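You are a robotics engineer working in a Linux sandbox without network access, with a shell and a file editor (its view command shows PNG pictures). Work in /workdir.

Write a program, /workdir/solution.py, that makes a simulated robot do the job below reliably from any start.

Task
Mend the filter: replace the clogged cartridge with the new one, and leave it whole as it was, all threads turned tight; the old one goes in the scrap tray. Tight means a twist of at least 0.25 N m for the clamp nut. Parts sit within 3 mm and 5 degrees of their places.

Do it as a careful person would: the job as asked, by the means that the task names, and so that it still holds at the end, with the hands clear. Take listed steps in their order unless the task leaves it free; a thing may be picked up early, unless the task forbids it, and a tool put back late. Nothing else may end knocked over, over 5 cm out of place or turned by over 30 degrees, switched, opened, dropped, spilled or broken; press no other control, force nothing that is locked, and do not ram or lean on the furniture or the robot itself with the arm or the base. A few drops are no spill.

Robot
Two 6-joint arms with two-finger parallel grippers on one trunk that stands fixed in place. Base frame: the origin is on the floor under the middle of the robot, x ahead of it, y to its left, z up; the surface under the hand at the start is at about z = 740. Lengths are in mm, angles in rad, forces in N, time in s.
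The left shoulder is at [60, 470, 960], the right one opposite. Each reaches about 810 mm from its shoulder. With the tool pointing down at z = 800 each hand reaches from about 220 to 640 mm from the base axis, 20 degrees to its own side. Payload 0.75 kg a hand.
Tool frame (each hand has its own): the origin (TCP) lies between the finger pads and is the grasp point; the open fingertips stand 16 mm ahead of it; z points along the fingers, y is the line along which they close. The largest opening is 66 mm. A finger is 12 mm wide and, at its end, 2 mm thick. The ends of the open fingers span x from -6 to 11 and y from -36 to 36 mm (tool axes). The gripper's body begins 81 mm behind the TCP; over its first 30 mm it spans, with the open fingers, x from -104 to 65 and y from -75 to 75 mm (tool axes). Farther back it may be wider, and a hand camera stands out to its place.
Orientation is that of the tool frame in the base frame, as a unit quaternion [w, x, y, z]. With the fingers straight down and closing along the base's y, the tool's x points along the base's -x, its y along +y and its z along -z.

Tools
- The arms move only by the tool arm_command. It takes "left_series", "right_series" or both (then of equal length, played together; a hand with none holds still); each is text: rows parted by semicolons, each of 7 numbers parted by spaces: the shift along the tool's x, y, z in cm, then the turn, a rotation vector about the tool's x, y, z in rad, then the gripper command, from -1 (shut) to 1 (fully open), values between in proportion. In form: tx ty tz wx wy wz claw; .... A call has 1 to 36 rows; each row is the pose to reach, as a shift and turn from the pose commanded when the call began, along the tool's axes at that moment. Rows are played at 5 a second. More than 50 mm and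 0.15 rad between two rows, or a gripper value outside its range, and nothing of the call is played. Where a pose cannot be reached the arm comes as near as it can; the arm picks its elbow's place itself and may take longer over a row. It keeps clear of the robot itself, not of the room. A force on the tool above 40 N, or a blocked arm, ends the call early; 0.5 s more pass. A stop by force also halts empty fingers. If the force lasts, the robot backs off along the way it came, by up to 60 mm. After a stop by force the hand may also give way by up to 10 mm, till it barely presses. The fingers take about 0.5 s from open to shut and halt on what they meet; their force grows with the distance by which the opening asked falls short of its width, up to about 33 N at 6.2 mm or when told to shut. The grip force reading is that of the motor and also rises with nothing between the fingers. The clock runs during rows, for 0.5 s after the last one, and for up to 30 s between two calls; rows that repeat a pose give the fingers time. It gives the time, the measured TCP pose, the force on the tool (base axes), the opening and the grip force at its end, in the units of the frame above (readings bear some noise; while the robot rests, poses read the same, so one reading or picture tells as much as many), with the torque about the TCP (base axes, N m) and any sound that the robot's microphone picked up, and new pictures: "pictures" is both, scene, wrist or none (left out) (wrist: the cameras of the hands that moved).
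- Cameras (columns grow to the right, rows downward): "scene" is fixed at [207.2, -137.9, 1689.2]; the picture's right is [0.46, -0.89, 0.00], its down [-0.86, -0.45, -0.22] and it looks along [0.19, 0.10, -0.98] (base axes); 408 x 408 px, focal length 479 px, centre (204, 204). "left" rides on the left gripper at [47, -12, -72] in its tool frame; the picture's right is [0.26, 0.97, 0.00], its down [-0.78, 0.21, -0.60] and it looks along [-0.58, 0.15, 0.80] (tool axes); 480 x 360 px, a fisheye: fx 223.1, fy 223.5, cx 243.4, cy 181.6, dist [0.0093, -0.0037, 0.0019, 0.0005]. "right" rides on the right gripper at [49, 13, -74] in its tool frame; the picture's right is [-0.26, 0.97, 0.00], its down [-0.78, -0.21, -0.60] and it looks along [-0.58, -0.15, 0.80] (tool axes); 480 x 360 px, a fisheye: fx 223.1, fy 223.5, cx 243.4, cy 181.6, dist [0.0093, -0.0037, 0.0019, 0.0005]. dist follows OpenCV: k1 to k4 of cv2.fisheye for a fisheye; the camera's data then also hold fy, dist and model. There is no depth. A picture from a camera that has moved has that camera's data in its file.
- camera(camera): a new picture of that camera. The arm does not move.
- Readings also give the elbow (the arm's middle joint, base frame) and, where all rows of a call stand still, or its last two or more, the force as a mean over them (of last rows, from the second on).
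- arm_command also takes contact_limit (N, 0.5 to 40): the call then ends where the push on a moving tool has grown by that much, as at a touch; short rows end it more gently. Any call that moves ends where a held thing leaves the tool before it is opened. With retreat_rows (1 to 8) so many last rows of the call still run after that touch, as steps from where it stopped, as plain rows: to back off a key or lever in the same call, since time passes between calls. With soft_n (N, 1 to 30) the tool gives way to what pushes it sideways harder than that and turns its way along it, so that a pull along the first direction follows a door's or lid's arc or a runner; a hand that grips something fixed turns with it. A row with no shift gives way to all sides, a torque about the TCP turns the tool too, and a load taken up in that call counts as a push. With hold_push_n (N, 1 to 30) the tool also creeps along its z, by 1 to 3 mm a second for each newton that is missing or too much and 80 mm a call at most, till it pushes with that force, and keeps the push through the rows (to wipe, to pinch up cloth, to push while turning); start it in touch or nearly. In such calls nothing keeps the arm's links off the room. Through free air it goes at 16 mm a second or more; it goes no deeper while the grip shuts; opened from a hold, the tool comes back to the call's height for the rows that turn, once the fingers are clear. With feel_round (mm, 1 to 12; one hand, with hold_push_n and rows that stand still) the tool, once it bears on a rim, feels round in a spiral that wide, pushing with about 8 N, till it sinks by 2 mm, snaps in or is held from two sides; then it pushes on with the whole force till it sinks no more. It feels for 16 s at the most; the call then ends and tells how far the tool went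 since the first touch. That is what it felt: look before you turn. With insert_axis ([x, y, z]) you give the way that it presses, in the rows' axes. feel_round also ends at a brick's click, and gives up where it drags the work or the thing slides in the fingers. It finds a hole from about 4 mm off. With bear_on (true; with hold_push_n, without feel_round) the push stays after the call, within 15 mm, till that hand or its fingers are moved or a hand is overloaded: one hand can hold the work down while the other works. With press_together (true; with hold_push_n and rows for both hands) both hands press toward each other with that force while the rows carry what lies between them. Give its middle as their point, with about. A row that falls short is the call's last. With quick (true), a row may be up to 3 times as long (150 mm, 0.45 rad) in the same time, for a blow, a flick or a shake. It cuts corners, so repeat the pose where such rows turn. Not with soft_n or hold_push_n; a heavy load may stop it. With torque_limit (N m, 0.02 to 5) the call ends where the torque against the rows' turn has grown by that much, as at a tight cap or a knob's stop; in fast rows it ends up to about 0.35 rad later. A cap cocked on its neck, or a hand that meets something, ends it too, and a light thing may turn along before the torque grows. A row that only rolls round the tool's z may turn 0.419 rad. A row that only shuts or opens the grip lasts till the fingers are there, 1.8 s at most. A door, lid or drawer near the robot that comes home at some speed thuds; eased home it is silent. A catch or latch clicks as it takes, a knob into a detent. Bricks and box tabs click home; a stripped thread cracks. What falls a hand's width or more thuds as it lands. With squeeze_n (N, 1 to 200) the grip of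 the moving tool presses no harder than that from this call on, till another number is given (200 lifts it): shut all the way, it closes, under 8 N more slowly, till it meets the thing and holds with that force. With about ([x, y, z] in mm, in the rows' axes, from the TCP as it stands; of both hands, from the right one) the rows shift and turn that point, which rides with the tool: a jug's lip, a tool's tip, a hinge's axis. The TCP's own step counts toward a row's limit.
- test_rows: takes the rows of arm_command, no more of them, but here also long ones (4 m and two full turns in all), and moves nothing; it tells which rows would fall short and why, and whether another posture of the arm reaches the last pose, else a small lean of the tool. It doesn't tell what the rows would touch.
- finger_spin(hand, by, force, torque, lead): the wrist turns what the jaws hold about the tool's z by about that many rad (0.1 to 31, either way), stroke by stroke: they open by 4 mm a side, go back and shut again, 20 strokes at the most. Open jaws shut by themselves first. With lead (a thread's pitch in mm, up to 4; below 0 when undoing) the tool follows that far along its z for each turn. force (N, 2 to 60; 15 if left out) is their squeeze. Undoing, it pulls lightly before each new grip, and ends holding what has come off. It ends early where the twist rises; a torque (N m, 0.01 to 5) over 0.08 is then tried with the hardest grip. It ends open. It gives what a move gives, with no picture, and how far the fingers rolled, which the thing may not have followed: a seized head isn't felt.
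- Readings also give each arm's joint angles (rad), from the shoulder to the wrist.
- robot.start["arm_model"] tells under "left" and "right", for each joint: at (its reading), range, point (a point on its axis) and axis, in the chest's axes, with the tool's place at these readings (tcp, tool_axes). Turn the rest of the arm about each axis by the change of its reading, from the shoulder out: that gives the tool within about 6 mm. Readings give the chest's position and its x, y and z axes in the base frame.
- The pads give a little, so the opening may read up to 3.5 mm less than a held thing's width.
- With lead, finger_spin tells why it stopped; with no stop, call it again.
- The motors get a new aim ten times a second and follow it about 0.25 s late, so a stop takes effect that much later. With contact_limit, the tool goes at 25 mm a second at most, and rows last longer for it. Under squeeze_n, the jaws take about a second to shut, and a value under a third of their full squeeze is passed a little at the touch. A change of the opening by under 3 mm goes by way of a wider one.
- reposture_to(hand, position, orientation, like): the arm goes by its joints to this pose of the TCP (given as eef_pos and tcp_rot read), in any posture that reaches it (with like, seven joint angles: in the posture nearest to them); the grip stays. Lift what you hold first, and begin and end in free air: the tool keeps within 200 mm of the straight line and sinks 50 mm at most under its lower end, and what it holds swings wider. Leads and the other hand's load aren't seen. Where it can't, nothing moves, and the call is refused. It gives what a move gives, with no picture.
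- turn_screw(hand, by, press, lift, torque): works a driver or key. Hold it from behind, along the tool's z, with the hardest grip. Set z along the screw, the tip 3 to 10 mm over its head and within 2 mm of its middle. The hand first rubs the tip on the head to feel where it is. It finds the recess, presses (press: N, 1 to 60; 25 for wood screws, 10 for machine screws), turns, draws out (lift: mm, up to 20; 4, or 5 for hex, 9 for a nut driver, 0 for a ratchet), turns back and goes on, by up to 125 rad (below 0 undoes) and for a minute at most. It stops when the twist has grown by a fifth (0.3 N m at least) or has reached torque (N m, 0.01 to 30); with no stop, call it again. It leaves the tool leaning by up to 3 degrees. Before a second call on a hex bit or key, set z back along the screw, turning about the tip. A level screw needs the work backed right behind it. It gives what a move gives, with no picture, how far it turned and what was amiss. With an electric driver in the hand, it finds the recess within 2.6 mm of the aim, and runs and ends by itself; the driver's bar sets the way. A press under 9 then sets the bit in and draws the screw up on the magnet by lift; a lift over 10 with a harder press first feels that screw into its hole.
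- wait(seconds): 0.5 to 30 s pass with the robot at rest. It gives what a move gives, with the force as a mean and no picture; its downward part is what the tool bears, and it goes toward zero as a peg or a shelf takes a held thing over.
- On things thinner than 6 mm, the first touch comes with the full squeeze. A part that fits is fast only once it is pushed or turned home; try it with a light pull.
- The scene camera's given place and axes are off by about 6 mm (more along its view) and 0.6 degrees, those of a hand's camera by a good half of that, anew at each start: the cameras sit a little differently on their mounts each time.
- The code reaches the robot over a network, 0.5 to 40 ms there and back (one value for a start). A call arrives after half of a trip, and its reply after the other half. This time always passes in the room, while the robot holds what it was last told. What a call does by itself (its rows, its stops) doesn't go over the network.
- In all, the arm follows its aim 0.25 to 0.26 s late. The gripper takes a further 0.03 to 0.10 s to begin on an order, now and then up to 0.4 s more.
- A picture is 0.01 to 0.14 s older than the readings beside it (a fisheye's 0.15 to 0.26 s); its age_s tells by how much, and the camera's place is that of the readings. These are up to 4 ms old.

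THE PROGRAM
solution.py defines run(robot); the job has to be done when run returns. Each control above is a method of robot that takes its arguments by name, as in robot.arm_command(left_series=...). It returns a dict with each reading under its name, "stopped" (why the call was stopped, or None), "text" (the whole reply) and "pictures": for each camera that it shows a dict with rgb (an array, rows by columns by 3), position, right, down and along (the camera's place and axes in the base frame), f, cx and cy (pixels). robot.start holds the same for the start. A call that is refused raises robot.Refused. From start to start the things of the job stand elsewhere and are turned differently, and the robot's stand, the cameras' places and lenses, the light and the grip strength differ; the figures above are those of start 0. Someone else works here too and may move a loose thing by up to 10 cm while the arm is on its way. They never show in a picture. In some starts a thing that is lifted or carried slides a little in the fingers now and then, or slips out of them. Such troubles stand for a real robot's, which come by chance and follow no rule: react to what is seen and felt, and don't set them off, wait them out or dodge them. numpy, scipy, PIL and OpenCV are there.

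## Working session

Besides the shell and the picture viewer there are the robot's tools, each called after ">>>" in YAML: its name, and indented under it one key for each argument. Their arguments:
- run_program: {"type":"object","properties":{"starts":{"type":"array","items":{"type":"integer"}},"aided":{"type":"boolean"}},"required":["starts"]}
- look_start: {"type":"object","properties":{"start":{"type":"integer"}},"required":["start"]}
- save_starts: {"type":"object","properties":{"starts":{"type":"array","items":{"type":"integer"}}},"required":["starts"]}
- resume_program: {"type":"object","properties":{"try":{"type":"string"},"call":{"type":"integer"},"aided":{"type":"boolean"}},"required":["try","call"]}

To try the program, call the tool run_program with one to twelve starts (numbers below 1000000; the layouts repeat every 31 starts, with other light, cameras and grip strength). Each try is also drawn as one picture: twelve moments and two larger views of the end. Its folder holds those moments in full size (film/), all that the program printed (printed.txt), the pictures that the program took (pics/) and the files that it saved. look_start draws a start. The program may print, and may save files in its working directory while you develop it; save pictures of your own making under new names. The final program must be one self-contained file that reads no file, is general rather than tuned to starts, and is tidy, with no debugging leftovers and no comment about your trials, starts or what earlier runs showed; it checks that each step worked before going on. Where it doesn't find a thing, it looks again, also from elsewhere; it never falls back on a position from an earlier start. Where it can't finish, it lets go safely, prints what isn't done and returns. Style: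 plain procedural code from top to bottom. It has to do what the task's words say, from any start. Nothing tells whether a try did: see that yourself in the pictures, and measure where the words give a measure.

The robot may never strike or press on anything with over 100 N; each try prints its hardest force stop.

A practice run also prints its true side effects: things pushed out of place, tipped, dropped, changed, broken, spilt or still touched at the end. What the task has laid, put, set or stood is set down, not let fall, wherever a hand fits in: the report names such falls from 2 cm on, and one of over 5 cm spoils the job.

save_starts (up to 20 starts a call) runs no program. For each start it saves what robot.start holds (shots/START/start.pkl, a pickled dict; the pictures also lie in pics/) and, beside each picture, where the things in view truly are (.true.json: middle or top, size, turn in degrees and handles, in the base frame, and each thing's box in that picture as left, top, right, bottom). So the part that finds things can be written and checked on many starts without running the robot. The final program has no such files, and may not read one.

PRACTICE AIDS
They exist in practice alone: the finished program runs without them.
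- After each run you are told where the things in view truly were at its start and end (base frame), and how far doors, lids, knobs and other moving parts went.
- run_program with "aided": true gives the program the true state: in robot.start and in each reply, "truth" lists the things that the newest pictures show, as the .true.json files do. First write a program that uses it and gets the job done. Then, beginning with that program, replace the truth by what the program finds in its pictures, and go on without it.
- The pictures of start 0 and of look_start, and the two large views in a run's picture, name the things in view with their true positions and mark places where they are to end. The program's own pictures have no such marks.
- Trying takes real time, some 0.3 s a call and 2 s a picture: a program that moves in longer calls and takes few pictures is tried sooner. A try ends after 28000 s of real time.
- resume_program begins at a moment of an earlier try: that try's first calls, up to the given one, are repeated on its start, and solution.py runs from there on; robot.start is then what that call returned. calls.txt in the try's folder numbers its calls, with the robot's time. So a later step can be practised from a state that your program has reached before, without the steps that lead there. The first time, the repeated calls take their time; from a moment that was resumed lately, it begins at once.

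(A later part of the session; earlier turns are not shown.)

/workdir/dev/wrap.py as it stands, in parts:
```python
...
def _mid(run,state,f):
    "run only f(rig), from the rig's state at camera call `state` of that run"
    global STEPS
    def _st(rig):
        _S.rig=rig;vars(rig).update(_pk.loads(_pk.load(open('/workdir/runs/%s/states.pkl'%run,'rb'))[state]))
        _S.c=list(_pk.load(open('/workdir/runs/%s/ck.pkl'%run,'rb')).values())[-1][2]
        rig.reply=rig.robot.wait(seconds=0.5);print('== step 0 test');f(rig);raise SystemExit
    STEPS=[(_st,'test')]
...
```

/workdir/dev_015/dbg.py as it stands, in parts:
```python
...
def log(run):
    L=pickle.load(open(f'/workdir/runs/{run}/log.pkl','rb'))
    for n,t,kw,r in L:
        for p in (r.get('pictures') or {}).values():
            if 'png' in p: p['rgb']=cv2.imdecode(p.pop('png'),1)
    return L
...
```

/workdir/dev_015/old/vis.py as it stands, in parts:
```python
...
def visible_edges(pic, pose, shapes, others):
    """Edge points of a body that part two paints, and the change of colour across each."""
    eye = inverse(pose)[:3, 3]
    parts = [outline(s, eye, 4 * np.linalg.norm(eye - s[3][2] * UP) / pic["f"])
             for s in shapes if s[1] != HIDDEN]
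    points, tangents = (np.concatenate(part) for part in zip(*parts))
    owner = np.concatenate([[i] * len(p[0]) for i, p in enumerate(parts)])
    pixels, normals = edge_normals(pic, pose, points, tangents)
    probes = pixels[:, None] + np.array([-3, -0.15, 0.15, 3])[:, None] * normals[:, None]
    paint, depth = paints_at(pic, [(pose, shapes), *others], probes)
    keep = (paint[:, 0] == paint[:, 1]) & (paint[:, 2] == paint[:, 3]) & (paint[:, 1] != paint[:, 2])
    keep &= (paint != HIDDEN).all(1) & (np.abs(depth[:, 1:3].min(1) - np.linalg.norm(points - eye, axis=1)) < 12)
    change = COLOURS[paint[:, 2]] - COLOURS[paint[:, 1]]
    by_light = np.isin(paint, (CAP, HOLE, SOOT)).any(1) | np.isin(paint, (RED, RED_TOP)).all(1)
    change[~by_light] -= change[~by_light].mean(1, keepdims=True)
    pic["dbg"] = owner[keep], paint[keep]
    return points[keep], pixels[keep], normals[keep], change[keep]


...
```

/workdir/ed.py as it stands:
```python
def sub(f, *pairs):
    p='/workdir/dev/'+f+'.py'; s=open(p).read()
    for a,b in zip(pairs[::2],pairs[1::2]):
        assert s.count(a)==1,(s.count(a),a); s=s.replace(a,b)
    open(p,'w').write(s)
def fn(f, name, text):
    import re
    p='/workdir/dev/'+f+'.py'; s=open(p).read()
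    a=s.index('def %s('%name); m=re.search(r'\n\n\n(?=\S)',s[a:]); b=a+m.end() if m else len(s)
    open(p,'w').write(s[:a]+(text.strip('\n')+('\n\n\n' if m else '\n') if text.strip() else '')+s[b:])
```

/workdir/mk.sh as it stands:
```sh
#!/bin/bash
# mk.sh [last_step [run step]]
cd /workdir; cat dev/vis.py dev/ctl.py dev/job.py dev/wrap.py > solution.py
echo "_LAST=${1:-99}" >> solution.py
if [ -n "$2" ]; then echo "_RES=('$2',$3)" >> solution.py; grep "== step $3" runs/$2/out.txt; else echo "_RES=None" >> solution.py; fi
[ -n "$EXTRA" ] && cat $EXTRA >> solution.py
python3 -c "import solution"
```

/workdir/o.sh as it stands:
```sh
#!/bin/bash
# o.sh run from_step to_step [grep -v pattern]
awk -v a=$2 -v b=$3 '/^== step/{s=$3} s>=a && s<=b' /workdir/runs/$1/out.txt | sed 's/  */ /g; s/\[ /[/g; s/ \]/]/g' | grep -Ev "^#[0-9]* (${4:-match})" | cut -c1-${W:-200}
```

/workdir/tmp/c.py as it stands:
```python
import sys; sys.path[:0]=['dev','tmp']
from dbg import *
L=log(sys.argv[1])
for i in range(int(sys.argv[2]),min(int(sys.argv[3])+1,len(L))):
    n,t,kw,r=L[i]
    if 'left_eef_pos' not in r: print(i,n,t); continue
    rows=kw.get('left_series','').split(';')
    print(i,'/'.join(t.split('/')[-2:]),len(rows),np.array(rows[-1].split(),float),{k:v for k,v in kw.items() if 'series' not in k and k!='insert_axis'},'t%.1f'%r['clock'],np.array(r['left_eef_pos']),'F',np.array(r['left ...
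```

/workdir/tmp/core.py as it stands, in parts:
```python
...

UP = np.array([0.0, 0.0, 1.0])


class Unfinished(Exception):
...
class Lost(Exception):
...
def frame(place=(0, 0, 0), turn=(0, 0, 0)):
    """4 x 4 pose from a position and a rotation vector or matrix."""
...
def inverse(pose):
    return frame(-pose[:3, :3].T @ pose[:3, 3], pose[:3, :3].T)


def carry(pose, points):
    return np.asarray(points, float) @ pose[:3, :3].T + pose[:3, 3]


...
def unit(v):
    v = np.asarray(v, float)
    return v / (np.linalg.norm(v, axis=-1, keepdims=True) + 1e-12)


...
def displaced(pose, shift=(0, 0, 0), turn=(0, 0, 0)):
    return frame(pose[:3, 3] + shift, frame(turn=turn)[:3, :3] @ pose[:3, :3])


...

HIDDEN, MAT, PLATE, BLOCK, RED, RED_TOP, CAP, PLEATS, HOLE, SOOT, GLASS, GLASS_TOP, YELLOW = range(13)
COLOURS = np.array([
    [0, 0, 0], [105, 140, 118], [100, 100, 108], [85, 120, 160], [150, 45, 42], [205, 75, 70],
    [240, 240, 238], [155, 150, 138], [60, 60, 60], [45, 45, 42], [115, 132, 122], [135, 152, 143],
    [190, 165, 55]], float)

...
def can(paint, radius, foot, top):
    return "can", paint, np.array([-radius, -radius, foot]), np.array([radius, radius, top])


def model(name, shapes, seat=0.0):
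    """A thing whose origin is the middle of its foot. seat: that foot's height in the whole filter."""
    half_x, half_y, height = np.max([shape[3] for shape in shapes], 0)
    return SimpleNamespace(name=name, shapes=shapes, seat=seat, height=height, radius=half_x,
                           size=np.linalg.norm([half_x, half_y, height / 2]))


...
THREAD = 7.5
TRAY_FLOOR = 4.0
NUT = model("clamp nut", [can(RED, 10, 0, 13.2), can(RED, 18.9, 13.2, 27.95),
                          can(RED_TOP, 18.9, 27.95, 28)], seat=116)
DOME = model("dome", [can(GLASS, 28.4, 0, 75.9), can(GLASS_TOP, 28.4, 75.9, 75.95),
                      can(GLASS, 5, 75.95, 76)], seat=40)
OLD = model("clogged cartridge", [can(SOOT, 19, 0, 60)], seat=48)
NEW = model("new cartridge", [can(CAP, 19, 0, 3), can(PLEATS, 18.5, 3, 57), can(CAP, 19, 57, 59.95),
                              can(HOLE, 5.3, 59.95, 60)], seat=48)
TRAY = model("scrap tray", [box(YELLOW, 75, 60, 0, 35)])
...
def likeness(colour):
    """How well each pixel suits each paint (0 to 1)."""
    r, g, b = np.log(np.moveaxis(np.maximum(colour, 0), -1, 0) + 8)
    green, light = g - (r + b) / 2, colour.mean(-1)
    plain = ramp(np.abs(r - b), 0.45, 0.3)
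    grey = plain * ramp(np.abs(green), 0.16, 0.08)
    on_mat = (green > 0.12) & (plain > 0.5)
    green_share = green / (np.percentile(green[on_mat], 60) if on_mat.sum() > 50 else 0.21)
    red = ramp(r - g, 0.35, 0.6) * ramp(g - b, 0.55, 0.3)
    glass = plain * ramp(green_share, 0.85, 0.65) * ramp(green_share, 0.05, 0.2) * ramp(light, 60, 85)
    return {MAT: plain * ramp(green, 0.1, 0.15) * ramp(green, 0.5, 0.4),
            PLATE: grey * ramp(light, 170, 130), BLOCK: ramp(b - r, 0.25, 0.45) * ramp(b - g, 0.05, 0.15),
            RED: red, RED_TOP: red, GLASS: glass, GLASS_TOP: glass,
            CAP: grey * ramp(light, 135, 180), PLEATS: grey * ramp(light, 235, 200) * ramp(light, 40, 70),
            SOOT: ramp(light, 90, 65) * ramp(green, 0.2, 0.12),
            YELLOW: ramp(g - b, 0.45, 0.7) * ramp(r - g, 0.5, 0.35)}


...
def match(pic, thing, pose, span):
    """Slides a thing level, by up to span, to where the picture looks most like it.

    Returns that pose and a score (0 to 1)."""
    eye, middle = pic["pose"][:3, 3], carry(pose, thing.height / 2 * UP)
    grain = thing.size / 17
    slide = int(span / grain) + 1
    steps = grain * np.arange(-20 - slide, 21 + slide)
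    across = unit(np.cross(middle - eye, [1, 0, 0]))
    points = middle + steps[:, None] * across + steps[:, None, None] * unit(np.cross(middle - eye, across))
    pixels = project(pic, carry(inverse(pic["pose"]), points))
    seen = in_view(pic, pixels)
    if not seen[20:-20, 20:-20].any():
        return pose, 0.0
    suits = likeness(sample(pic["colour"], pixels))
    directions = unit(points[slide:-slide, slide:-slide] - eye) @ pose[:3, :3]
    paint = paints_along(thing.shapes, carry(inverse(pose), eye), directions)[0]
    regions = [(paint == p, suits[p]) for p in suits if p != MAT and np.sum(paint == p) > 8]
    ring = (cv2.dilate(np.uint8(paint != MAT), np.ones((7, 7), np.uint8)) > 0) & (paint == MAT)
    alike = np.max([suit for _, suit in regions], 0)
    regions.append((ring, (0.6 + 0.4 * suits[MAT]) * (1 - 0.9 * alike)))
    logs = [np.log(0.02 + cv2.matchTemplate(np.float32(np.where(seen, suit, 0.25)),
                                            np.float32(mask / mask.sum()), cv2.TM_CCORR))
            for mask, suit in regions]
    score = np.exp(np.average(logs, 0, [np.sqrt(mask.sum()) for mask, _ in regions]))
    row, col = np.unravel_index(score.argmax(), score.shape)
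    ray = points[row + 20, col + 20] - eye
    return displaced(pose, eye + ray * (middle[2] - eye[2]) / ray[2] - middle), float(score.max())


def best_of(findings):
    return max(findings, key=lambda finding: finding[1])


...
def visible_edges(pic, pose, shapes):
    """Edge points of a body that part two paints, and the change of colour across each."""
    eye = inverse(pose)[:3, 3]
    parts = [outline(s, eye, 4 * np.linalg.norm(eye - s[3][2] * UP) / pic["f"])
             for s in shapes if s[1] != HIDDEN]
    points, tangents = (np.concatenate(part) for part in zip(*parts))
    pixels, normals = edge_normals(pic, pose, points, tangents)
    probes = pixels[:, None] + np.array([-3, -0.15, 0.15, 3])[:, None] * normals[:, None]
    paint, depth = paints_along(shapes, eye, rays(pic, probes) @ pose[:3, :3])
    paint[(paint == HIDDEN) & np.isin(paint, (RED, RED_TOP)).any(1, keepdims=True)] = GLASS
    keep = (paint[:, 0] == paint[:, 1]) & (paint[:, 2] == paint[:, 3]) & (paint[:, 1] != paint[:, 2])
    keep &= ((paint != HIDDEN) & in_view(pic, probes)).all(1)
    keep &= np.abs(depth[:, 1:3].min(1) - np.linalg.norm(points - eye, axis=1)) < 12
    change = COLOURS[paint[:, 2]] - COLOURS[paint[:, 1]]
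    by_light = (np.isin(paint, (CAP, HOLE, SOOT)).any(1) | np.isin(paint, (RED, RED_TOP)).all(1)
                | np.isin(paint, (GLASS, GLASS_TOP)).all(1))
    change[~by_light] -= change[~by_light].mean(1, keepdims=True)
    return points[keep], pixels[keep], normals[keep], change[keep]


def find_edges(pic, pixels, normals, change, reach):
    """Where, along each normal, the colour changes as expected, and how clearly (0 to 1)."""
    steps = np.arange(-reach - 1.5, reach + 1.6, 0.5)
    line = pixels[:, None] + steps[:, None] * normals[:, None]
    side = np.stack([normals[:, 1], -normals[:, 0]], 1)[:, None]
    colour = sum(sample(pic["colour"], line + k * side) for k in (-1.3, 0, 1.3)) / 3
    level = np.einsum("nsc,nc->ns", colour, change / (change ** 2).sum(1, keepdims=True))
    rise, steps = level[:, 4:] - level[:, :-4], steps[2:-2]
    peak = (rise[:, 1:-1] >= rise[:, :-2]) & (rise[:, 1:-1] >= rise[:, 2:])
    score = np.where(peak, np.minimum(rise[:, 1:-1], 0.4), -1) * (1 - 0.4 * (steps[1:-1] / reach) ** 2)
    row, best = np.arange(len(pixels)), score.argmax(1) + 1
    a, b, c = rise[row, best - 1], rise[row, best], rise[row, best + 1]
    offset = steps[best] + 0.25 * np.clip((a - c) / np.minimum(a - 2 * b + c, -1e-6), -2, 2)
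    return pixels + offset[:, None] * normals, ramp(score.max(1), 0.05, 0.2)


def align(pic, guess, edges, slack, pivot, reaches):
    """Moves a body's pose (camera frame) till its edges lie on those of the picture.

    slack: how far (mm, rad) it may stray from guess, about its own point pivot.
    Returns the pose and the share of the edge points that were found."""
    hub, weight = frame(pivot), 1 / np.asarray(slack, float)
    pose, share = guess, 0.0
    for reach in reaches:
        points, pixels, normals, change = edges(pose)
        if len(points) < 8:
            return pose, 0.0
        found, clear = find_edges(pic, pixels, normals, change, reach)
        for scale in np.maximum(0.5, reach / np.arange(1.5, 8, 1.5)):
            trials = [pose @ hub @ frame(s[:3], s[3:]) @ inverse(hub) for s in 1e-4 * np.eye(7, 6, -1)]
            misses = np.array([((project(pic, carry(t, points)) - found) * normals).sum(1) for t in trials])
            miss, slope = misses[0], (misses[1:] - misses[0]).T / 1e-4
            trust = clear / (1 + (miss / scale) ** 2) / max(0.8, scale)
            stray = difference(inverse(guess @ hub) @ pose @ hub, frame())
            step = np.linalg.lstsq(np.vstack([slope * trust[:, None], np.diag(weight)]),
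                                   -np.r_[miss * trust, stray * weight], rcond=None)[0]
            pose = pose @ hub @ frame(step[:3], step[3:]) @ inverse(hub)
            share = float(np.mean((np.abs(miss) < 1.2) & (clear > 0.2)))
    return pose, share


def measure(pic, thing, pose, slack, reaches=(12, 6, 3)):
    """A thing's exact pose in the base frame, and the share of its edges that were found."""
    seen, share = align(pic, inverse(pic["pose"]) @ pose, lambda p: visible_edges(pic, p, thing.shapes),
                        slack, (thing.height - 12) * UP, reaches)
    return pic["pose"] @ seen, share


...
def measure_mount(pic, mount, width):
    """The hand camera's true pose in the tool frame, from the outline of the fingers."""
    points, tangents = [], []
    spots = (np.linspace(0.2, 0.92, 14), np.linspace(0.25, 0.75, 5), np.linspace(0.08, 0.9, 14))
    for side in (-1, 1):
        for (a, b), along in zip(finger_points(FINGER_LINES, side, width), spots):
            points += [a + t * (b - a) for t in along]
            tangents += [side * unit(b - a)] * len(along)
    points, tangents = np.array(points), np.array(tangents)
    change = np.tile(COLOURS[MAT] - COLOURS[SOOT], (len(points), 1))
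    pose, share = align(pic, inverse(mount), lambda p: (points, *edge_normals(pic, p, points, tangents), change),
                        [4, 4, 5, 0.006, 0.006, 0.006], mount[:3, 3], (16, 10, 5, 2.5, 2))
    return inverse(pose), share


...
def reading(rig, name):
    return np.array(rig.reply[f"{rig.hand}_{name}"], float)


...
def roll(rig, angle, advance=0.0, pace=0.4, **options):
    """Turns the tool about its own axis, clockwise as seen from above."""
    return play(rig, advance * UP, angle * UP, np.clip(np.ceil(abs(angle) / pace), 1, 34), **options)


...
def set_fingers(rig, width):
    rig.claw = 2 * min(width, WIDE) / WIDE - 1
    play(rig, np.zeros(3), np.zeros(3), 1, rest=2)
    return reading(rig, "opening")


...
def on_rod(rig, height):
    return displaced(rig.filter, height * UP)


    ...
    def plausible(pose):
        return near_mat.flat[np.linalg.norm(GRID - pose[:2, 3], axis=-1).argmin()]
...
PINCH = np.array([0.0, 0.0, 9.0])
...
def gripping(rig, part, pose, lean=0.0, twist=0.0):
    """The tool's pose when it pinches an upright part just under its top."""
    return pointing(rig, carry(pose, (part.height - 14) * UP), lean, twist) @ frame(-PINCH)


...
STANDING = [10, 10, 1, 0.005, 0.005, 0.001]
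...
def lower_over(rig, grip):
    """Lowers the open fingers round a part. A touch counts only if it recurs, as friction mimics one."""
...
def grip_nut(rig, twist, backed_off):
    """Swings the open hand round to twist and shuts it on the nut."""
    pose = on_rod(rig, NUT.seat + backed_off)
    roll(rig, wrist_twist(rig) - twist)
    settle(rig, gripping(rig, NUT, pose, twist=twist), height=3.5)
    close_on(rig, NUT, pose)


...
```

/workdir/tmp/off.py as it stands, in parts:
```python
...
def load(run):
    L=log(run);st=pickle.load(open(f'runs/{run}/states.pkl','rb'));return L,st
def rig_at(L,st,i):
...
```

```bash
cd /workdir; cat > tmp/e2.py <<'E'
import sys; sys.path.insert(0,'/workdir')
from ed import *
sub('vis','SOOT, GLASS, GLASS_TOP, YELLOW = range(13)','SOOT, GLASS, YELLOW = range(12)',
'''[115, 132, 122], [135, 152, 143],
    [190, 165, 55]]''','''[117, 135, 122], [190, 165, 55]]''',
'''DOME = model("dome", [can(GLASS, 28.4, 0, 75.9), can(GLASS_TOP, 28.4, 75.9, 75.95),
                      can(GLASS, 5, 75.95, 76)], seat=40)''','''DOME = model("dome", [can(GLASS, 27.8, 0, 76)], seat=40)
DOME_CEILING, DOME_HOLE = can(GLASS, 25, 71.5, 71.6), can(GLASS, 4.8, 71.6, 76)''',
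', GLASS: glass, GLASS_TOP: glass,',', GLASS: glass,',
'''    by_light = (np.isin(paint, (CAP, HOLE, SOOT)).any(1) | np.isin(paint, (RED, RED_TOP)).all(1)
                | np.isin(paint, (GLASS, GLASS_TOP)).all(1))''','''    by_light = np.isin(paint, (CAP, HOLE, SOOT)).any(1) | np.isin(paint, (RED, RED_TOP)).all(1)''',
'''def find_edges(''','''def dome_edges(pic, pose, shapes):
    """Edge points of the see-through dome: it veils what is behind it, and its lid is a little brighter."""
    eye, edges = inverse(pose)[:3, 3], []
    for shape in (*shapes, DOME_CEILING, DOME_HOLE):
        points, pixels, normals, change = visible_edges(pic, pose, [shape])
        inward = np.sign(change[:, :1])
        behind = pic["colour"][tuple(np.round(pixels[:, ::-1]).astype(int).T)]
        change = 0.5 * (COLOURS[GLASS] - behind)
        if shape is DOME_CEILING:
            near = np.sum((eye - points)[:, :2] * points[:, :2], 1, keepdims=True) > 0
            change = np.where(near, 11, change + 4)
        elif shape is DOME_HOLE:
            change = np.full_like(change, -11)
        plain = np.linalg.norm(change, axis=1) > 5
        edges.append([values[plain] for values in (points, pixels, normals, 2 * inward * change)])
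    return [np.concatenate(values) for values in zip(*edges)]


def find_edges(''',
'''    seen, share = align(pic, inverse(pic["pose"]) @ pose, lambda p: visible_edges(pic, p, thing.shapes),''',
'''    edges = dome_edges if thing is DOME else visible_edges
    seen, share = align(pic, inverse(pic["pose"]) @ pose, lambda p: edges(pic, p, thing.shapes),''')
E
python3 tmp/e2.py; cat > tmp/gl3.py <<'E'
from off import *
from core import *
import time
D=pickle.load(open('tmp/dome.pkl','rb'));rng=np.random.default_rng(0)
def held(pic,tool,hold,part=DOME):
    starts=[displaced(tool@frame(PINCH,(0,a,0))@frame(-PINCH)@hold,-s*UP) for s in (0,-4,4,8,12) for a in (0,-.1,.1)]
    p,_=best_of(measure(pic,part,s,[3,1,3,.01,.05,.001],(6,3)) for s in starts)
    return measure(pic,part,p,[3,1,3,.01,.05,.001],(3,2))
E=[];t0=time.time()
for d in D:
    if d['hold'] is None: continue
    tool=d['tool'];P=displaced(tool@frame(PINCH,(0,rng.uniform(-.1,.1),0))@frame(-PINCH)@d['hold'],rng.uniform(0,10)*UP)
    Q,sh=held(d['pic'],tool,inverse(tool)@P)
    e=[*(carry(Q,38*UP)-d['c']),np.degrees(np.arccos(Q[2,2]))-d['tilt'],sh];E.append(e)
    if np.abs(e[:4]).max()>2 or sh<.6: print(d['run'],d['i'],np.array(e))
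print(len(E),np.mean(E,0),np.std(E,0),(time.time()-t0)/len(E))
E=[]
for d in D:
    if d['hold'] is not None: continue
    P=frame(d['c']-38*UP+[*rng.uniform(-3,3,2),0]);on='look_at' not in d['what']
    if on: Q,sh=best_of(measure(d['pic'],DOME,displaced(d['filter'],h*UP),[1,1,5,.02,.02,.001],(5,3,2)) for h in(40,48,56))
    else: Q,sh=measure(d['pic'],DOME,P,STANDING)
    e=[*(carry(Q,38*UP)-d['c']),np.degrees(np.arccos(Q[2,2]))-d['tilt'],sh,on];E.append(e)
    if np.abs(e[:4]).max()>2 or sh<.6: print(d['run'],d['i'],np.array(e))
E=np.array(E)
for k in(0,1): print(np.mean(E[E[:,5]==k],0),np.std(E[E[:,5]==k],0))
E
python3 tmp/gl3.py
```

```text
014_start0 240 [-0.68  0.59  5.97  0.8   0.54]
014_start0 263 [-1.76  1.62  6.96  0.51  0.62]
017_start32 120 [0.54 0.3  0.23 0.78 0.54]
017_start34 229 [ 0.28 -0.6  -2.2   0.89  0.7 ]
71 [-0.31  0.07  0.42  0.04  0.7 ] [0.57 0.52 1.34 0.51 0.05] 0.20372064348677515
014_start2 181 [ 0.83 -0.28  0.26  0.05  0.47  0.  ]
014_start5 179 [-0.73 -0.14  0.19  0.03  0.5   0.  ]
015_start1 171 [-0.65  0.37  0.3   0.03  0.43  0.  ]
015_start11 183 [-0.51 -1.11  0.31  0.08  0.6   0.  ]
015_start3 183 [-0.16  0.38  0.3   0.02  0.43  0.  ]
015_start3 191 [ 0.45 -0.24 -0.43  0.4   0.58  0.  ]
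015_start3 241 [ 0.54 -0.67  0.28  0.74  0.6   1.  ]
015_start33 178 [-0.12  0.99  0.22  0.03  0.44  0.  ]
015_start36 170 [-0.1  -0.18  0.04  0.07  0.55  0.  ]
015_start4 180 [-0.44  0.35  0.3   0.08  0.51  0.  ]
015_start4 185 [ 0.21  0.71 -0.03  0.04  0.6   0.  ]
015_start6 193 [-0.91 -2.09 -0.94  0.15  0.56  0.  ]
015_start8 173 [-0.37  0.01 -0.47  0.09  0.58  0.  ]
015_start9 174 [-0.51  0.93  0.66  0.05  0.53  0.  ]
017_start32 187 [-0.2  -0.12  0.59  0.03  0.46  0.  ]
017_start35 198 [-0.17  0.64  0.05  0.06  0.54  0.  ]
017_start37 204 [-0.25 -0.94  0.34  0.07  0.54  0.  ]
017_start38 182 [ 0.34 -0.28 -0.28  0.05  0.55  0.  ]
017_start40 197 [ 0.18 -0.43  0.2   0.05  0.59  0.  ]
017_start41 209 [0.5  0.48 0.47 0.03 0.46 0.  ]
017_start41 214 [0.63 1.09 0.56 0.21 0.59 0.  ]
017_start41 242 [-0.46 -0.16  1.32  0.22  0.57  1.  ]
017_start62 198 [-2.08 -0.64  0.59  0.31  0.76  0.  ]
017_start64 196 [0.57 0.43 0.48 0.04 0.41 0.  ]
017_start64 201 [1.07 0.09 0.1  0.14 0.52 0.  ]
017_start64 228 [0.23 0.07 0.43 0.45 0.58 1.  ]
017_start67 191 [-0.37  0.54 -0.02  0.03  0.49  0.  ]
017_start67 196 [-0.19 -0.14 -0.29  0.21  0.6   0.  ]
[-0.14 -0.13  0.13  0.14  0.61  0.  ] [0.7  0.71 0.41 0.11 0.1  0.  ]
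[-0.19 -0.06  0.3   0.33  0.71  1.  ] [0.38 0.38 0.51 0.19 0.06 0.  ]
```

```bash
cd /workdir
cat > tmp/t5.py <<'E'
from off import *
import glob
for r in sorted(glob.glob('runs/01[57]_*')):
    L=pickle.load(open(r+'/log.pkl','rb'))
    f=lambda key:np.array([-x['left_torque'][2]*-1 for n,t,kw,x in L if t.endswith(key)])
    print(r[5:],'undo',f('undo_nut/roll')[:3],len(f('undo_nut/roll')),'pulls',len(f('undo_nut/push')),'free',f('screw_on/roll')[:-1],'wrench',f('wrench/roll'))
E
python3 tmp/t5.py | sed 's/  */ /g'
cat > tmp/x1.py <<'E'
def _x(rig):
    rig.held=None;rig.claw=1
    lower_over(rig,gripping(rig,NUT,on_rod(rig,NUT.seat)));grip_nut(rig,0,0)
    def yaw(): return [t['yaw'] for t in rig.robot.camera(camera='left')['truth'] if t['name']=='clamp nut']
    out=[yaw()]
    for k in range(14):
        roll(rig,-0.008);out.append((round(float(reading(rig,'torque')[2]),2),yaw() if k%2 else ''))
    print(out)
_mid('017_start38',302,_x)
E
EXTRA=tmp/x1.py ./mk.sh; tail -8 runs/017_start38/calls.txt | cut -c1-100
```

```text
015_start1 undo [-0.11 -0.09 -0.07] 9 pulls 3 free [0.09 0.07 0.12 0.09 0.11 0.07 0.13 0.07] wrench [0.55 0.56 0.66]
015_start10 undo [] 0 pulls 0 free [] wrench []
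015_start11 undo [-0.09 -0.13 -0.05] 9 pulls 3 free [0.08 0.04 0.08 0.06 0.03 0.07 0.08 0.08] wrench [0.31 0.38 0.45 0.44 0.48]
015_start3 undo [-0.1 -0.1 -0.12] 9 pulls 3 free [0.1 0.13 0.09 0.11 0.09 0.1 0.06 0.1 ] wrench [0.37 0.42 0.47 0.52]
015_start31 undo [-0.11 -0.11 -0.09] 9 pulls 3 free [0.04 0.08 0.09 0.11 0.09 0.1 0.09 0.1 ] wrench [0.33 0.22 0.36 0.35 0.36 0.4 0.42 0.46]
015_start33 undo [-0.09 -0.07 -0.06] 9 pulls 3 free [0.09 0.07 0.12 0.1 0.11 0.09 0.11 0.08] wrench [0.37 0.4 0.48 0.46]
015_start36 undo [-0.08 -0.09 -0.09] 9 pulls 3 free [0.11 0.11 0.1 0.1 0.09 0.07 0.1 0.09] wrench [0.42 0.46 0.46 0.53]
015_start4 undo [-0.08 -0.1 -0.09] 9 pulls 3 free [0.08 0.11 0.08 0.15 0.09 0.07 0.09 0.08] wrench [0.46 0.51 0.52 0.57]
015_start6 undo [-0.1 -0.06 -0.09] 9 pulls 3 free [0.08 0.05 0.08 0.06 0.1 0.05 0.08 0.09] wrench [0.48 0.42 0.38 0.42]
015_start7 undo [-0.14 -0.04 -0.09] 9 pulls 3 free [0.11 0.11 0.11 0.06 0.07 0.06 0.09 0.11] wrench [0.42 0.45 0.56 0.55]
015_start8 undo [-0.13 -0.07 -0.06] 9 pulls 3 free [0.13 0.06 0.11 0.09 0.11 0.11 0.09 0.1 ] wrench [0.3 0.34 0.43 0.45 0.5 0.53]
015_start9 undo [-0.06 -0.13 -0.09] 9 pulls 3 free [0.12 0.08 0.08 0.12 0.11 0.12 0.08 0.15] wrench [0.27 0.41 0.4 0.6 ]
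017_start32 undo [-0.08 -0.05 -0.08] 9 pulls 3 free [0.01 0.11 0.1 0.11 0.08 0.09 0.1 0.05] wrench [0.41 0.5 0.45 0.53]
017_start34 undo [-0.09 -0.09 -0.08] 9 pulls 3 free [0.07 0.08 0.09 0.07 0.09 0.08 0.09 0.11] wrench [0.45 0.45 0.49 0.47]
017_start35 undo [-0.11 -0.11 -0.06] 9 pulls 3 free [0.1 0.14 0.05 0.08 0.08 0.12 0.03 0.12] wrench [0.54 0.6 ]
017_start37 undo [-0.08 -0.08 -0.07] 9 pulls 3 free [0.07 0.11 0.08 0.08 0.07 0.06 0.1 0.12] wrench [0.4 0.41 0.45 0.48]
017_start38 undo [-0.12 -0.14 -0.11] 9 pulls 3 free [0.1 0.11 0.06 0.06 0.11 0.1 0.04 0.11] wrench [0.41 0.44 0.46 0.35 0.41 0.35 0.34 0.36 0.42 0.44 0.43]
017_start39 undo [-0.07 -0.08 -0.09] 9 pulls 3 free [0.09 0.08 0.06 0.1 0.13 0.06 0.1 0.08] wrench [0.45 0.54 0.6 ]
017_start40 undo [-0.12 -0.1 -0.1 ] 9 pulls 3 free [0.07 0.09 0.1 0.1 0.06 0.09 0.15 0.1 ] wrench [0.37 0.45 0.49 0.47]
017_start41 undo [-0.11 -0.09 -0.09] 9 pulls 3 free [0.08 0.09 0.12 0.07 0.11 0.08 0.05 0.1 ] wrench [0.51 0.59]
017_start42 undo [-0.14 -0.07 -0.09] 9 pulls 3 free [0.11 0.11 0.07 0.07 0.06 0.09 0.07 0.08] wrench [0.43 0.38 0.47 0.51]
017_start62 undo [-0.12 -0.1 -0.12] 9 pulls 3 free [0.07 0.12 0.06 0.11 0.07 0.08 0.1 0.11] wrench [0.42 0.45 0.56 0.54]
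017_start64 undo [-0.08 -0.11 -0.05] 9 pulls 3 free [0.03 0.04 0.08 0.13 0.07 0.05 0.11 0.11] wrench [0.35 0.45 0.46 0.54 0.5 ]
017_start67 undo [-0.12 -0.06 -0.07] 9 pulls 3 free [0.09 0.12 0.09 0.04 0.08 0.1 0.11 0.09] wrench [0.41 0.45 0.49 0.52]
295 400.3 s arm_command
296 401.1 s arm_command
297 402.4 s arm_command
298 404.0 s arm_command
299 405.0 s wait
300 405.1 s camera
301 406.2 s arm_command
302 408.8 s arm_command
```

```bash
cd /workdir; sed -i 's/,302,/,300,/' tmp/x1.py; EXTRA=tmp/x1.py ./mk.sh; python3 tmp/c.py 017_start38 282 297 | cut -c1-190; python3 tmp/c.py 017_start38 37 43 | cut -c1-190
```

```text
282 screw_on/roll 28 [ 0.    0.    0.1   0.    0.    4.99 -1.  ] {'torque_limit': 0.25} t388.7 [464.6 109.6 879.5] F [-2.4  2.1  0.8] T [-0.18 -0.31 -0.34] op 36.2 j7 1.72 stopped in row 5 (
283 loosen_grip/set_fingers 3 [0.   0.   0.   0.   0.   0.   0.58] {} t390.0 [464.3 109.6 879.6] F [-2.   2.1 -1. ] T [ 0.   -0.05 -0.06] op 52.2 j7 1.73 
284 grip_nut/roll 4 [0.   0.   0.   0.   0.   1.43 0.58] {} t391.4 [464.8 109.7 879.6] F [-0.1  1.   0.1] T [-0.01 -0.05  0.04] op 52.2 j7 0.32 
285 close_on/set_fingers 3 [ 0.  0.  0.  0.  0.  0. -1.] {} t392.7 [465.1 110.7 879.7] F [-4.1  3.6  0.2] T [ 0.1  -0.11  0.01] op 36.9 j7 0.31 
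286 wrench/roll 1 [ 0.    0.    0.    0.    0.    0.03 -1.  ] {} t393.5 [465.3 110.6 879.6] F [ 4.9 -4.1  4. ] T [0.18 0.01 0.41] op 36.9 j7 0.30 
287 wrench/roll 1 [ 0.    0.    0.    0.    0.    0.03 -1.  ] {} t394.2 [465.2 110.7 879.6] F [-1.   0.  -0.2] T [ 0.1  -0.14  0.44] op 36.9 j7 0.28 
288 wrench/roll 1 [ 0.    0.    0.    0.    0.    0.03 -1.  ] {} t395.0 [465.  110.8 879.6] F [-0.1  0.9 -0.3] T [ 0.   -0.09  0.46] op 36.8 j7 0.25 
289 wrench/roll 1 [ 0.    0.    0.    0.    0.    0.03 -1.  ] {} t395.7 [464.8 110.9 879.6] F [-5.   4.   0.1] T [-0.12  0.03  0.35] op 36.6 j7 0.24 
290 wrench/roll 1 [ 0.    0.    0.    0.    0.    0.03 -1.  ] {} t396.5 [464.8 111.  879.5] F [ 0.5 -0.9  4.4] T [-0.01  0.11  0.41] op 36.6 j7 0.21 
291 wrench/roll 1 [ 0.    0.    0.    0.    0.    0.03 -1.  ] {} t397.3 [464.6 111.1 879.6] F [-5.3  5.9  0.1] T [-0.09 -0.06  0.35] op 36.3 j7 0.17 
292 wrench/roll 1 [ 0.    0.    0.    0.    0.    0.03 -1.  ] {} t398.1 [464.9 111.  879.6] F [-3.   1.2  0.3] T [0.   0.13 0.34] op 36.3 j7 0.16 
293 wrench/roll 1 [ 0.    0.    0.    0.    0.    0.03 -1.  ] {} t398.8 [465.3 110.7 879.6] F [ 1.6 -1.8  2.8] T [0.23 0.05 0.36] op 36.1 j7 0.13 
294 wrench/roll 1 [ 0.    0.    0.    0.    0.    0.03 -1.  ] {} t399.6 [465.2 110.7 879.6] F [-1.  -0.7 -0.2] T [-0.06  0.03  0.42] op 36.4 j7 0.11 
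295 wrench/roll 1 [ 0.    0.    0.    0.    0.    0.03 -1.  ] {} t400.3 [465.1 110.8 879.6] F [-0.4  0.  -0.5] T [-0.11  0.04  0.44] op 36.4 j7 0.08 
296 wrench/roll 1 [ 0.    0.    0.    0.    0.    0.03 -1.  ] {} t401.1 [465.4 110.6 879.5] F [ 2.1 -1.7  2.1] T [0.03 0.08 0.43] op 36.4 j7 0.06 
297 let_go/set_fingers 3 [0. 0. 0. 0. 0. 0. 1.] {} t402.4 [464.7 110.8 879.6] F [-2.1  1.4 -0.5] T [-0.01 -0.04  0.05] op 66.1 j7 0.04 
37 move/push 6 [-0.01  0.06  2.77  0.   -0.   -0.    1.  ] {'contact_limit': 9} t39.8 [467.2 111.7 886.1] F [-0.9 -0.4  0.7] T [0.09 0.   0.01] op 66.2 j7 -0.01 
38 undo_nut/hand_picture 1 [] {'seconds': 0.5} t40.9 [467.1 111.7 885.5] F [0.3 0.3 2. ] T [0.01 0.01 0.04] op 66.2 j7 -0.01 
39 camera take_nut_off/undo_nut/hand_picture
40 grip_nut/roll 7 [0.  0.  0.  0.  0.  2.5 1. ] {} t42.9 [466.2 112.1 881.6] F [-2.7  1.4  0.1] T [-0.02 -0.07  0.05] op 66.2 j7 -2.49 
41 nudge/push 1 [-0.01  0.17  0.05 -0.    0.    0.01  1.  ] {} t43.6 [467.6 112.1 881.4] F [ 0.9 -1.9  0.3] T [-0.01  0.06  0.04] op 66.2 j7 -2.50 
42 nudge/push 1 [-0.12  0.18  0.04 -0.   -0.    0.    1.  ] {} t44.4 [467.1 112.6 881.4] F [-3.8  3.  -0.1] T [-0.02 -0.06  0.06] op 66.2 j7 -2.50 
43 nudge/push 1 [-0.08  0.22  0.04 -0.   -0.    0.    1.  ] {} t45.1 [467.  112.7 881.2] F [-3.4  3.   0.1] T [-0.03 -0.09 -0.02] op 66.2 j7 -2.50 
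```

>>> resume_program:
  try: "017_start38"
  call: 300
  aided: true

```text
start 38: the program ran to its end; ended at 424 s after 30 calls; force stops 0; side effects: cf knob is still touched; picture: runs/018_start38/film.png
truly, at the start (base frame, mm): new cartridge middle [531.0, 301.0, 770.0], turned -145.0 degrees; filter dome middle [465.0, 110.0, 818.0], turned -90.0 degrees; clamp nut middle [465.0, 110.0, 870.0], turned -90.0 degrees; clogged cartridge middle [465.0, 110.0, 818.0], turned -90.0 degrees; scrap top [465.0, -70.0, 744.0], turned -90.0 degrees; scrap tray middle [465.0, -70.0, 757.0], turned -90.0 degrees; orange work t-shirt middle [409.0, -409.0, 782.0], its own corners (two of the hem, then the upper outer ends) [[454.0, -313.0, 742.0], [307.0, -380.0, 742.0], [314.0, -431.0, 753.0], [458.0, -375.0, 741.0]], the middle of its top edge [314.0, -448.0, 742.0], 13% lying open
truly, at the end (base frame, mm): new cartridge middle [464.0, 111.0, 818.0], turned -167.0 degrees; filter dome middle [465.0, 111.0, 818.0], turned -90.0 degrees; clamp nut middle [465.0, 110.0, 870.0], turned -139.0 degrees; clogged cartridge middle [426.0, -48.0, 774.0], turned -101.0 degrees; scrap top [465.0, -70.0, 744.0], turned -90.0 degrees; scrap tray middle [465.0, -70.0, 757.0], turned -90.0 degrees; filter leaflet middle [745.0, 226.0, 873.0], turned -102.0 degrees; orange work t-shirt middle [409.0, -409.0, 782.0], its own corners (two of the hem, then the upper outer ends) [[454.0, -313.0, 742.0], [307.0, -380.0, 742.0], [314.0, -431.0, 753.0], [458.0, -375.0, 741.0]], the middle of its top edge [314.0, -448.0, 742.0], 13% lying open; yellow hose plug middle [460.0, 459.0, 748.0], turned 90.0 degrees; red hose plug middle [420.0, 459.0,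 748.0], turned 90.0 degrees; white hose plug middle [380.0, 459.0, 748.0], turned 90.0 degrees; blue hose plug middle [340.0, 459.0, 748.0], turned 90.0 degrees; green hose plug middle [300.0, 459.0, 748.0], turned 90.0 degrees
```

```bash
cd /workdir; W=600 ./o.sh $(ls runs | tail -1) 0 9
```

```text
== step 0 test
#3 settle n=2 miss [-0.4 -0. -0.9 0.2 0.1 -0.6]
#7 settle n=2 miss [-1.1 -0. -2.4 0.2 0.5 -0.2]
#8 close_on t413 tcp [465.3 109.6 880.6] ax [0.4 -0.1] op 36.5 F [-4.8 3.6 0.7] foot [-0.3 0.3 115.2]
[[-141.0], (-0.02, ''), (-0.19, [-141.0]), (-0.31, ''), (-0.35, [-140.0]), (-0.32, ''), (-0.33, [-140.0]), (-0.31, ''), (-0.33, [-140.0]), (-0.37, ''), (-0.35, [-139.0]), (-0.41, ''), (-0.37, [-139.0]), (-0.28, ''), (-0.34, [-139.0])]
```

```bash
cd /workdir; cat > tmp/x1.py <<'E'
def _x(rig):
    rig.held=None;rig.claw=1
    lower_over(rig,gripping(rig,NUT,on_rod(rig,NUT.seat)));grip_nut(rig,0,0)
    def yaw(): return [int(t['yaw']) for t in rig.robot.camera(camera='left')['truth'] if t['name']=='clamp nut'][0]
    def go(n,a):
        out=[]
        for k in range(n):
            t=[]
            for j in range(3): roll(rig,a/3);t.append(reading(rig,'torque')[2])
            out.append('%.2f@%d/%.1f'%(np.mean(t),yaw(),reading(rig,'opening')))
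        print(' '.join(out))
    go(14,-0.04);go(26,0.05);go(8,-0.04)
    rig.held=None;set_fingers(rig,66);go(3,0.05);go(3,-0.05)
_mid('017_start38',300,_x)
E
EXTRA=tmp/x1.py ./mk.sh; python3 tmp/c.py 017_start38 44 48 | cut -c1-190
```

```text
44 nudge/push 1 [-0.07  0.22  0.04 -0.   -0.    0.    1.  ] {} t45.9 [466.2 110.8 880.2] F [-6.   5.6 -0.6] T [-0.06 -0.03 -0.04] op 66.2 j7 -2.50 
45 close_on/set_fingers 3 [ 0.  0.  0.  0.  0.  0. -1.] {} t47.2 [466.1 110.4 880.1] F [-3.5  4.2  1.9] T [-0.11 -0.02 -0.05] op 36.9 j7 -2.50 
46 undo_nut/roll 3 [ 0.   0.   0.  -0.  -0.  -0.3 -1. ] {} t48.4 [466.1 110.5 880.2] F [-6.9  8.2 -0.5] T [-0.47 -0.2  -0.12] op 36.9 j7 -2.21 
47 undo_nut/roll 12 [-0.   -0.   -0.1  -0.   -0.   -4.71 -1.  ] {'torque_limit': 0.3} t51.4 [465.6 109.9 880.6] F [ 3.  -1.6  7.3] T [ 0.11  0.36 -0.14] op 36.9 j7 2.50 
48 loosen_grip/set_fingers 3 [0.   0.   0.   0.   0.   0.   0.58] {} t53.2 [465.1 110.  880.7] F [-1.1  1.4 -0.7] T [-0.02 -0.08  0.03] op 52.1 j7 2.50 
```

>>> resume_program:
  try: "017_start38"
  call: 300
  aided: true

```text
start 38: the program ran to its end; ended at 540 s after 225 calls; force stops 0; side effects: none; picture: runs/019_start38/film.png
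truly, at the start (base frame, mm): new cartridge middle [531.0, 301.0, 770.0], turned -145.0 degrees; filter dome middle [465.0, 110.0, 818.0], turned -90.0 degrees; clamp nut middle [465.0, 110.0, 870.0], turned -90.0 degrees; clogged cartridge middle [465.0, 110.0, 818.0], turned -90.0 degrees; scrap top [465.0, -70.0, 744.0], turned -90.0 degrees; scrap tray middle [465.0, -70.0, 757.0], turned -90.0 degrees; orange work t-shirt middle [409.0, -409.0, 782.0], its own corners (two of the hem, then the upper outer ends) [[454.0, -313.0, 742.0], [307.0, -380.0, 742.0], [314.0, -431.0, 753.0], [458.0, -375.0, 741.0]], the middle of its top edge [314.0, -448.0, 742.0], 13% lying open
truly, at the end (base frame, mm): new cartridge middle [464.0, 111.0, 818.0], turned -167.0 degrees; filter dome middle [465.0, 111.0, 818.0], turned -90.0 degrees; clamp nut middle [465.0, 110.0, 870.0], turned -150.0 degrees; clogged cartridge middle [426.0, -48.0, 774.0], turned -101.0 degrees; scrap top [465.0, -70.0, 744.0], turned -90.0 degrees; scrap tray middle [465.0, -70.0, 757.0], turned -90.0 degrees; filter leaflet middle [745.0, 226.0, 873.0], turned -102.0 degrees; orange work t-shirt middle [409.0, -409.0, 782.0], its own corners (two of the hem, then the upper outer ends) [[454.0, -313.0, 742.0], [307.0, -380.0, 742.0], [314.0, -431.0, 753.0], [458.0, -375.0, 741.0]], the middle of its top edge [314.0, -448.0, 742.0], 13% lying open; yellow hose plug middle [460.0, 459.0, 748.0], turned 90.0 degrees; red hose plug middle [420.0, 459.0, 748.0], turned 90.0 degrees; white hose plug middle [380.0, 459.0, 748.0], turned 90.0 degrees; blue hose plug middle [340.0, 459.0, 748.0], turned 90.0 degrees; green hose plug middle [300.0, 459.0, 748.0], turned 90.0 degrees
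```

```bash
cd /workdir; W=900 ./o.sh $(ls runs | tail -1) 0 9
```

```text
== step 0 test
#3 settle n=2 miss [-0.8 0.3 -1.1 0.1 0.3 -0.6]
#7 settle n=2 miss [-0.2 -0.2 -1.7 0.1 0.4 0.3]
#8 close_on t413 tcp [464.4 110.4 879.2] ax [0.2 -0.2] op 36.5 F [0.2 1.1 4.3] foot [-0.6 0.5 114.5]
-0.32@-140/36.5 -0.41@-139/36.3 -0.38@-136/36.3 -0.32@-134/36.3 -0.26@-132/36.3 -0.25@-129/36.3 -0.23@-127/36.3 -0.21@-125/36.3 -0.18@-123/36.3 -0.16@-120/36.3 -0.15@-118/36.3 -0.14@-116/36.3 -0.11@-114/36.3 -0.10@-111/36.3
0.09@-113/36.3 0.14@-116/36.3 0.15@-119/36.3 0.17@-122/36.3 0.22@-124/36.3 0.25@-127/36.3 0.24@-130/36.3 0.31@-133/36.3 0.38@-136/36.3 0.43@-139/36.3 0.51@-141/36.3 0.56@-143/36.3 0.63@-146/36.3 0.70@-148/36.3 0.73@-149/36.3 0.77@-150/37.2 0.67@-151/37.3 0.77@-151/36.7 0.69@-152/36.8 0.44@-152/36.6 0.52@-153/36.2 0.63@-153/36.2 0.41@-154/36.5 0.39@-154/36.3 0.55@-154/36.3 0.68@-154/36.3
0.18@-155/36.3 -0.39@-154/36.2 -0.41@-154/36.3 -0.46@-154/36.3 -0.55@-153/36.3 -0.66@-152/36.4 -0.66@-152/36.4 -0.68@-150/36.5
0.02@-150/65.7 0.07@-150/65.7 0.07@-150/65.7
-0.08@-150/65.7 -0.07@-150/65.7 -0.08@-150/65.7
```

```bash
cd /workdir
cat > tmp/e3.py <<'E'
import sys; sys.path.insert(0,'/workdir')
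from ed import *
# ---- vis
fn('vis','model','''
def model(name, shapes, seat=0.0, tilts=(), waist=0.0):
    """A thing whose origin is the middle of its foot.

    seat: that foot's height in the whole filter. tilts: how far from upright it may lie after a
    fall. waist: where along its axis it is gripped then."""
    half_x, half_y, height = np.max([shape[3] for shape in shapes], 0)
    return SimpleNamespace(name=name, shapes=shapes, seat=seat, tilts=tilts, waist=waist, height=height,
                           radius=half_x, size=np.linalg.norm([half_x, half_y, height / 2]))


def middle(thing, pose):
    return carry(pose, thing.height / 2 * UP)


def resting(part, ground, tilt=0.0, heading=0.0):
    """The pose of a round part whose middle is over the point ground, tilted toward heading."""
    pose = frame(turn=heading * UP) @ frame(turn=(0, tilt, 0)) @ frame(-part.height / 2 * UP)
    corners = [(x, 0, z) for _, _, low, high in part.shapes for x in (low[0], high[0]) for z in (low[2], high[2])]
    return displaced(pose, ground - carry(pose, corners)[:, 2].min() * UP)


def postures(part, ground):
    """All the ways in which a part can rest on the point ground, upright first."""
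    return [resting(part, ground, tilt, heading) for tilt in (0, *part.tilts)
            for heading in np.arange(12 if np.sin(tilt) > 0.1 else 1) * np.pi / 6]
''')
sub('vis','''TRAY_FLOOR = 4.0
''','''TRAY_FLOOR = 4.0
''','''UP = np.array([0.0, 0.0, 1.0])
''','''UP = np.array([0.0, 0.0, 1.0])
QUARTER = np.pi / 2
''',
'27.95, 28)], seat=116)','27.95, 28)], 116, (0.97, QUARTER, np.pi), 20.5)',
'0, 76)], seat=40)','0, 76)], 40, (QUARTER, np.pi), 46)',
'0, 60)], seat=48)','0, 60)], 48, (QUARTER,), 34)',
'59.95, 60)], seat=48)','59.95, 60)], 48, (QUARTER,), 34)',
'''    eye, middle = pic["pose"][:3, 3], carry(pose, thing.height / 2 * UP)''','''    eye, centre = pic["pose"][:3, 3], middle(thing, pose)''',
'unit(np.cross(middle - eye, [1, 0, 0]))','unit(np.cross(centre - eye, [1, 0, 0]))',
'points = middle + steps','points = centre + steps','unit(np.cross(middle - eye, across))','unit(np.cross(centre - eye, across))',
'(middle[2] - eye[2]) / ray[2] - middle)','(centre[2] - eye[2]) / ray[2] - centre)',
'def align(pic, guess, edges, slack, pivot, reaches):','def align(pic, guess, edges, slack, hub, reaches):',
'it may stray from guess, about its own point pivot.','it may stray from guess, along and about the axes of its frame hub.',
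'''    hub, weight = frame(pivot), 1 / np.asarray(slack, float)
    pose, share = guess, 0.0''','''    pose, share, weight = guess, 0.0, 1 / np.asarray(slack, float)''',
'0.006], mount[:3, 3], (16','0.006], frame(mount[:3, 3]), (16')
fn('vis','search','''
def search(pic, thing, poses, plausible=lambda pose: True):
    """Slides each of the poses all over the table. Returns the best match and its score."""
    found = [match(pic, thing, displaced(pose, (x, y, 0)), 60)
             for x in range(190, 740, 90) for y in range(-450, 541, 90) for pose in poses]
    found = sorted((finding for finding in found if plausible(finding[0])), key=lambda finding: -finding[1])
    return best_of([(poses[0], 0.0), *(match(pic, thing, pose, 15) for pose, _ in found[:12])])
''')
fn('vis','measure','''
def measure(pic, thing, pose, slack, reaches=(12, 6, 3), axes=np.eye(3)):
    """A thing's exact pose in the base frame, and the share of its edges that were found."""
    edges = dome_edges if thing is DOME else visible_edges
    seen, share = align(pic, inverse(pic["pose"]) @ pose, lambda p: edges(pic, p, thing.shapes), slack,
                        frame((thing.height - 12) * UP, pose[:3, :3].T @ axes), reaches)
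    return pic["pose"] @ seen, share


def recognise(pic, part, ground, span):
    """The pose of a part that rests in any posture within span of ground, and how sure that is (0 to 1)."""
    found = [match(pic, part, match(pic, part, pose, span)[0], 10) for pose in postures(part, ground)]
    bar = max(0.45, best_of(found)[1] - 0.12)
    fits = [(found[0][0], 0.0)]
    for guess, score in found:
        if score > bar:
            pose, share = measure(pic, part, guess, [10, 10, 1, 0.008, 0.008, 0.15])
            afloat = (middle(part, pose) - middle(part, guess))[2]
            fits.append((pose, share * score / (1 + (afloat / 10) ** 2)))
    return best_of(fits)
''')
E
python3 tmp/e3.py; cat > tmp/t6.py <<'E'
from off import *
from core import *
import glob,time
N={'clamp nut':NUT,'filter dome':DOME,'new cartridge':NEW,'clogged cartridge':OLD}
R={};t0=time.time();n=0
for r in sorted(glob.glob('runs/01[57]_*')):
    L,st=load(r[5:])
    for i in st:
        w=L[i][1]
        nm='clamp nut' if 'fit_nut' in w else 'filter dome' if 'fit_dome' in w else 'new cartridge' if 'fit_new' in w else 'clogged cartridge' if 'scrap' in w else None
        if nm is None or 'check_hold' in w or 'overviews' in w: continue
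        rig,pic,W,tr=rig_at(L,st,i);part=N[nm]
        if nm not in tr: continue
        c=carry(inverse(W),tr[nm]['centre'])
        if 'look_at' in w or part is OLD:
            g=np.array([c[0]+7,c[1]-5,rig.table+4*(part is OLD)])
            P,s=recognise(pic,part,g,110);n+=1
            P0,s0=recognise(pic,part,g+[-90,30,0],10);k='table'
        else:
            f=lambda part:best_of(measure(pic,part,on_rod(rig,part.seat+h),[1,1,5,.02,.02,.001],(5,3,2)) for h in(0,4,8,16))
            P,s=f(part);k='rod';s0=f({NEW.name:DOME,DOME.name:NUT,NUT.name:OLD}[part.name])[1]
        e=[*(middle(part,P)-c),np.degrees(np.arccos(P[2,2])),s,s0];R.setdefault((nm,k),[]).append(e)
        if np.abs(e[:4]).max()>3 or s<.3: print(r,i,nm,k,np.array(e))
for k,v in R.items(): v=np.array(v);print(k,len(v),v.mean(0),v.std(0),'min %.2f nullmax %.2f'%(v[:,4].min(),v[:,5].max()))
print((time.time()-t0)/n)
E
python3 tmp/t6.py
```

```text
runs/015_start1 171 filter dome table [126.67  -7.06 -10.17  89.9    0.39   0.  ]
runs/015_start1 177 filter dome table [-3.14 -0.95  0.39  0.37  0.17  0.  ]
runs/015_start36 175 filter dome table [  8.48  -5.89 -10.48  89.94   0.19   0.  ]
runs/017_start32 151 clogged cartridge table [ 21.79 -30.15 -10.92  90.03   0.19   0.  ]
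runs/017_start32 192 filter dome table [111.67 -47.17  -9.95  90.09   0.16   0.  ]
runs/017_start37 160 new cartridge table [-23.44  -8.66 -10.97  90.04   0.09   0.  ]
runs/017_start41 214 filter dome table [ 1.44  1.16 -0.14  0.13  0.29  0.  ]
runs/017_start64 201 filter dome table [182.12 -45.56 -10.03  90.02   0.17   0.  ]
runs/017_start67 196 filter dome table [-3.32 -1.69 -0.06  0.34  0.18  0.  ]
('new cartridge', 'table') 48 [-0.77 -0.32 -0.28  2.07  0.74  0.01] [ 3.46  1.46  1.58 12.83  0.15  0.03] min 0.09 nullmax 0.18
('new cartridge', 'rod') 23 [-0.04  0.11  0.39  0.26  0.87  0.19] [0.43 0.31 0.4  0.14 0.04 0.03] min 0.80 nullmax 0.25
('filter dome', 'table') 46 [ 8.93 -2.4  -0.78  8.02  0.45  0.  ] [35.55  9.5   2.91 25.3   0.13  0.  ] min 0.16 nullmax 0.00
('filter dome', 'rod') 23 [-0.17 -0.07  0.29  0.34  0.72  0.05] [0.39 0.4  0.53 0.2  0.06 0.01] min 0.58 nullmax 0.09
('clamp nut', 'table') 50 [-0.36 -0.15  0.03  0.13  0.9   0.  ] [0.59 0.79 0.37 0.1  0.05 0.  ] min 0.73 nullmax 0.00
('clamp nut', 'rod') 23 [ 0.2   0.1  -0.02  0.34  0.99  0.44] [0.13 0.15 0.25 0.15 0.01 0.03] min 0.96 nullmax 0.48
('clogged cartridge', 'table') 12 [ 1.64 -2.91 -0.5   7.66  0.58  0.  ] [ 6.09  8.26  3.17 24.83  0.12  0.  ] min 0.19 nullmax 0.00
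0.4910536973904341
```

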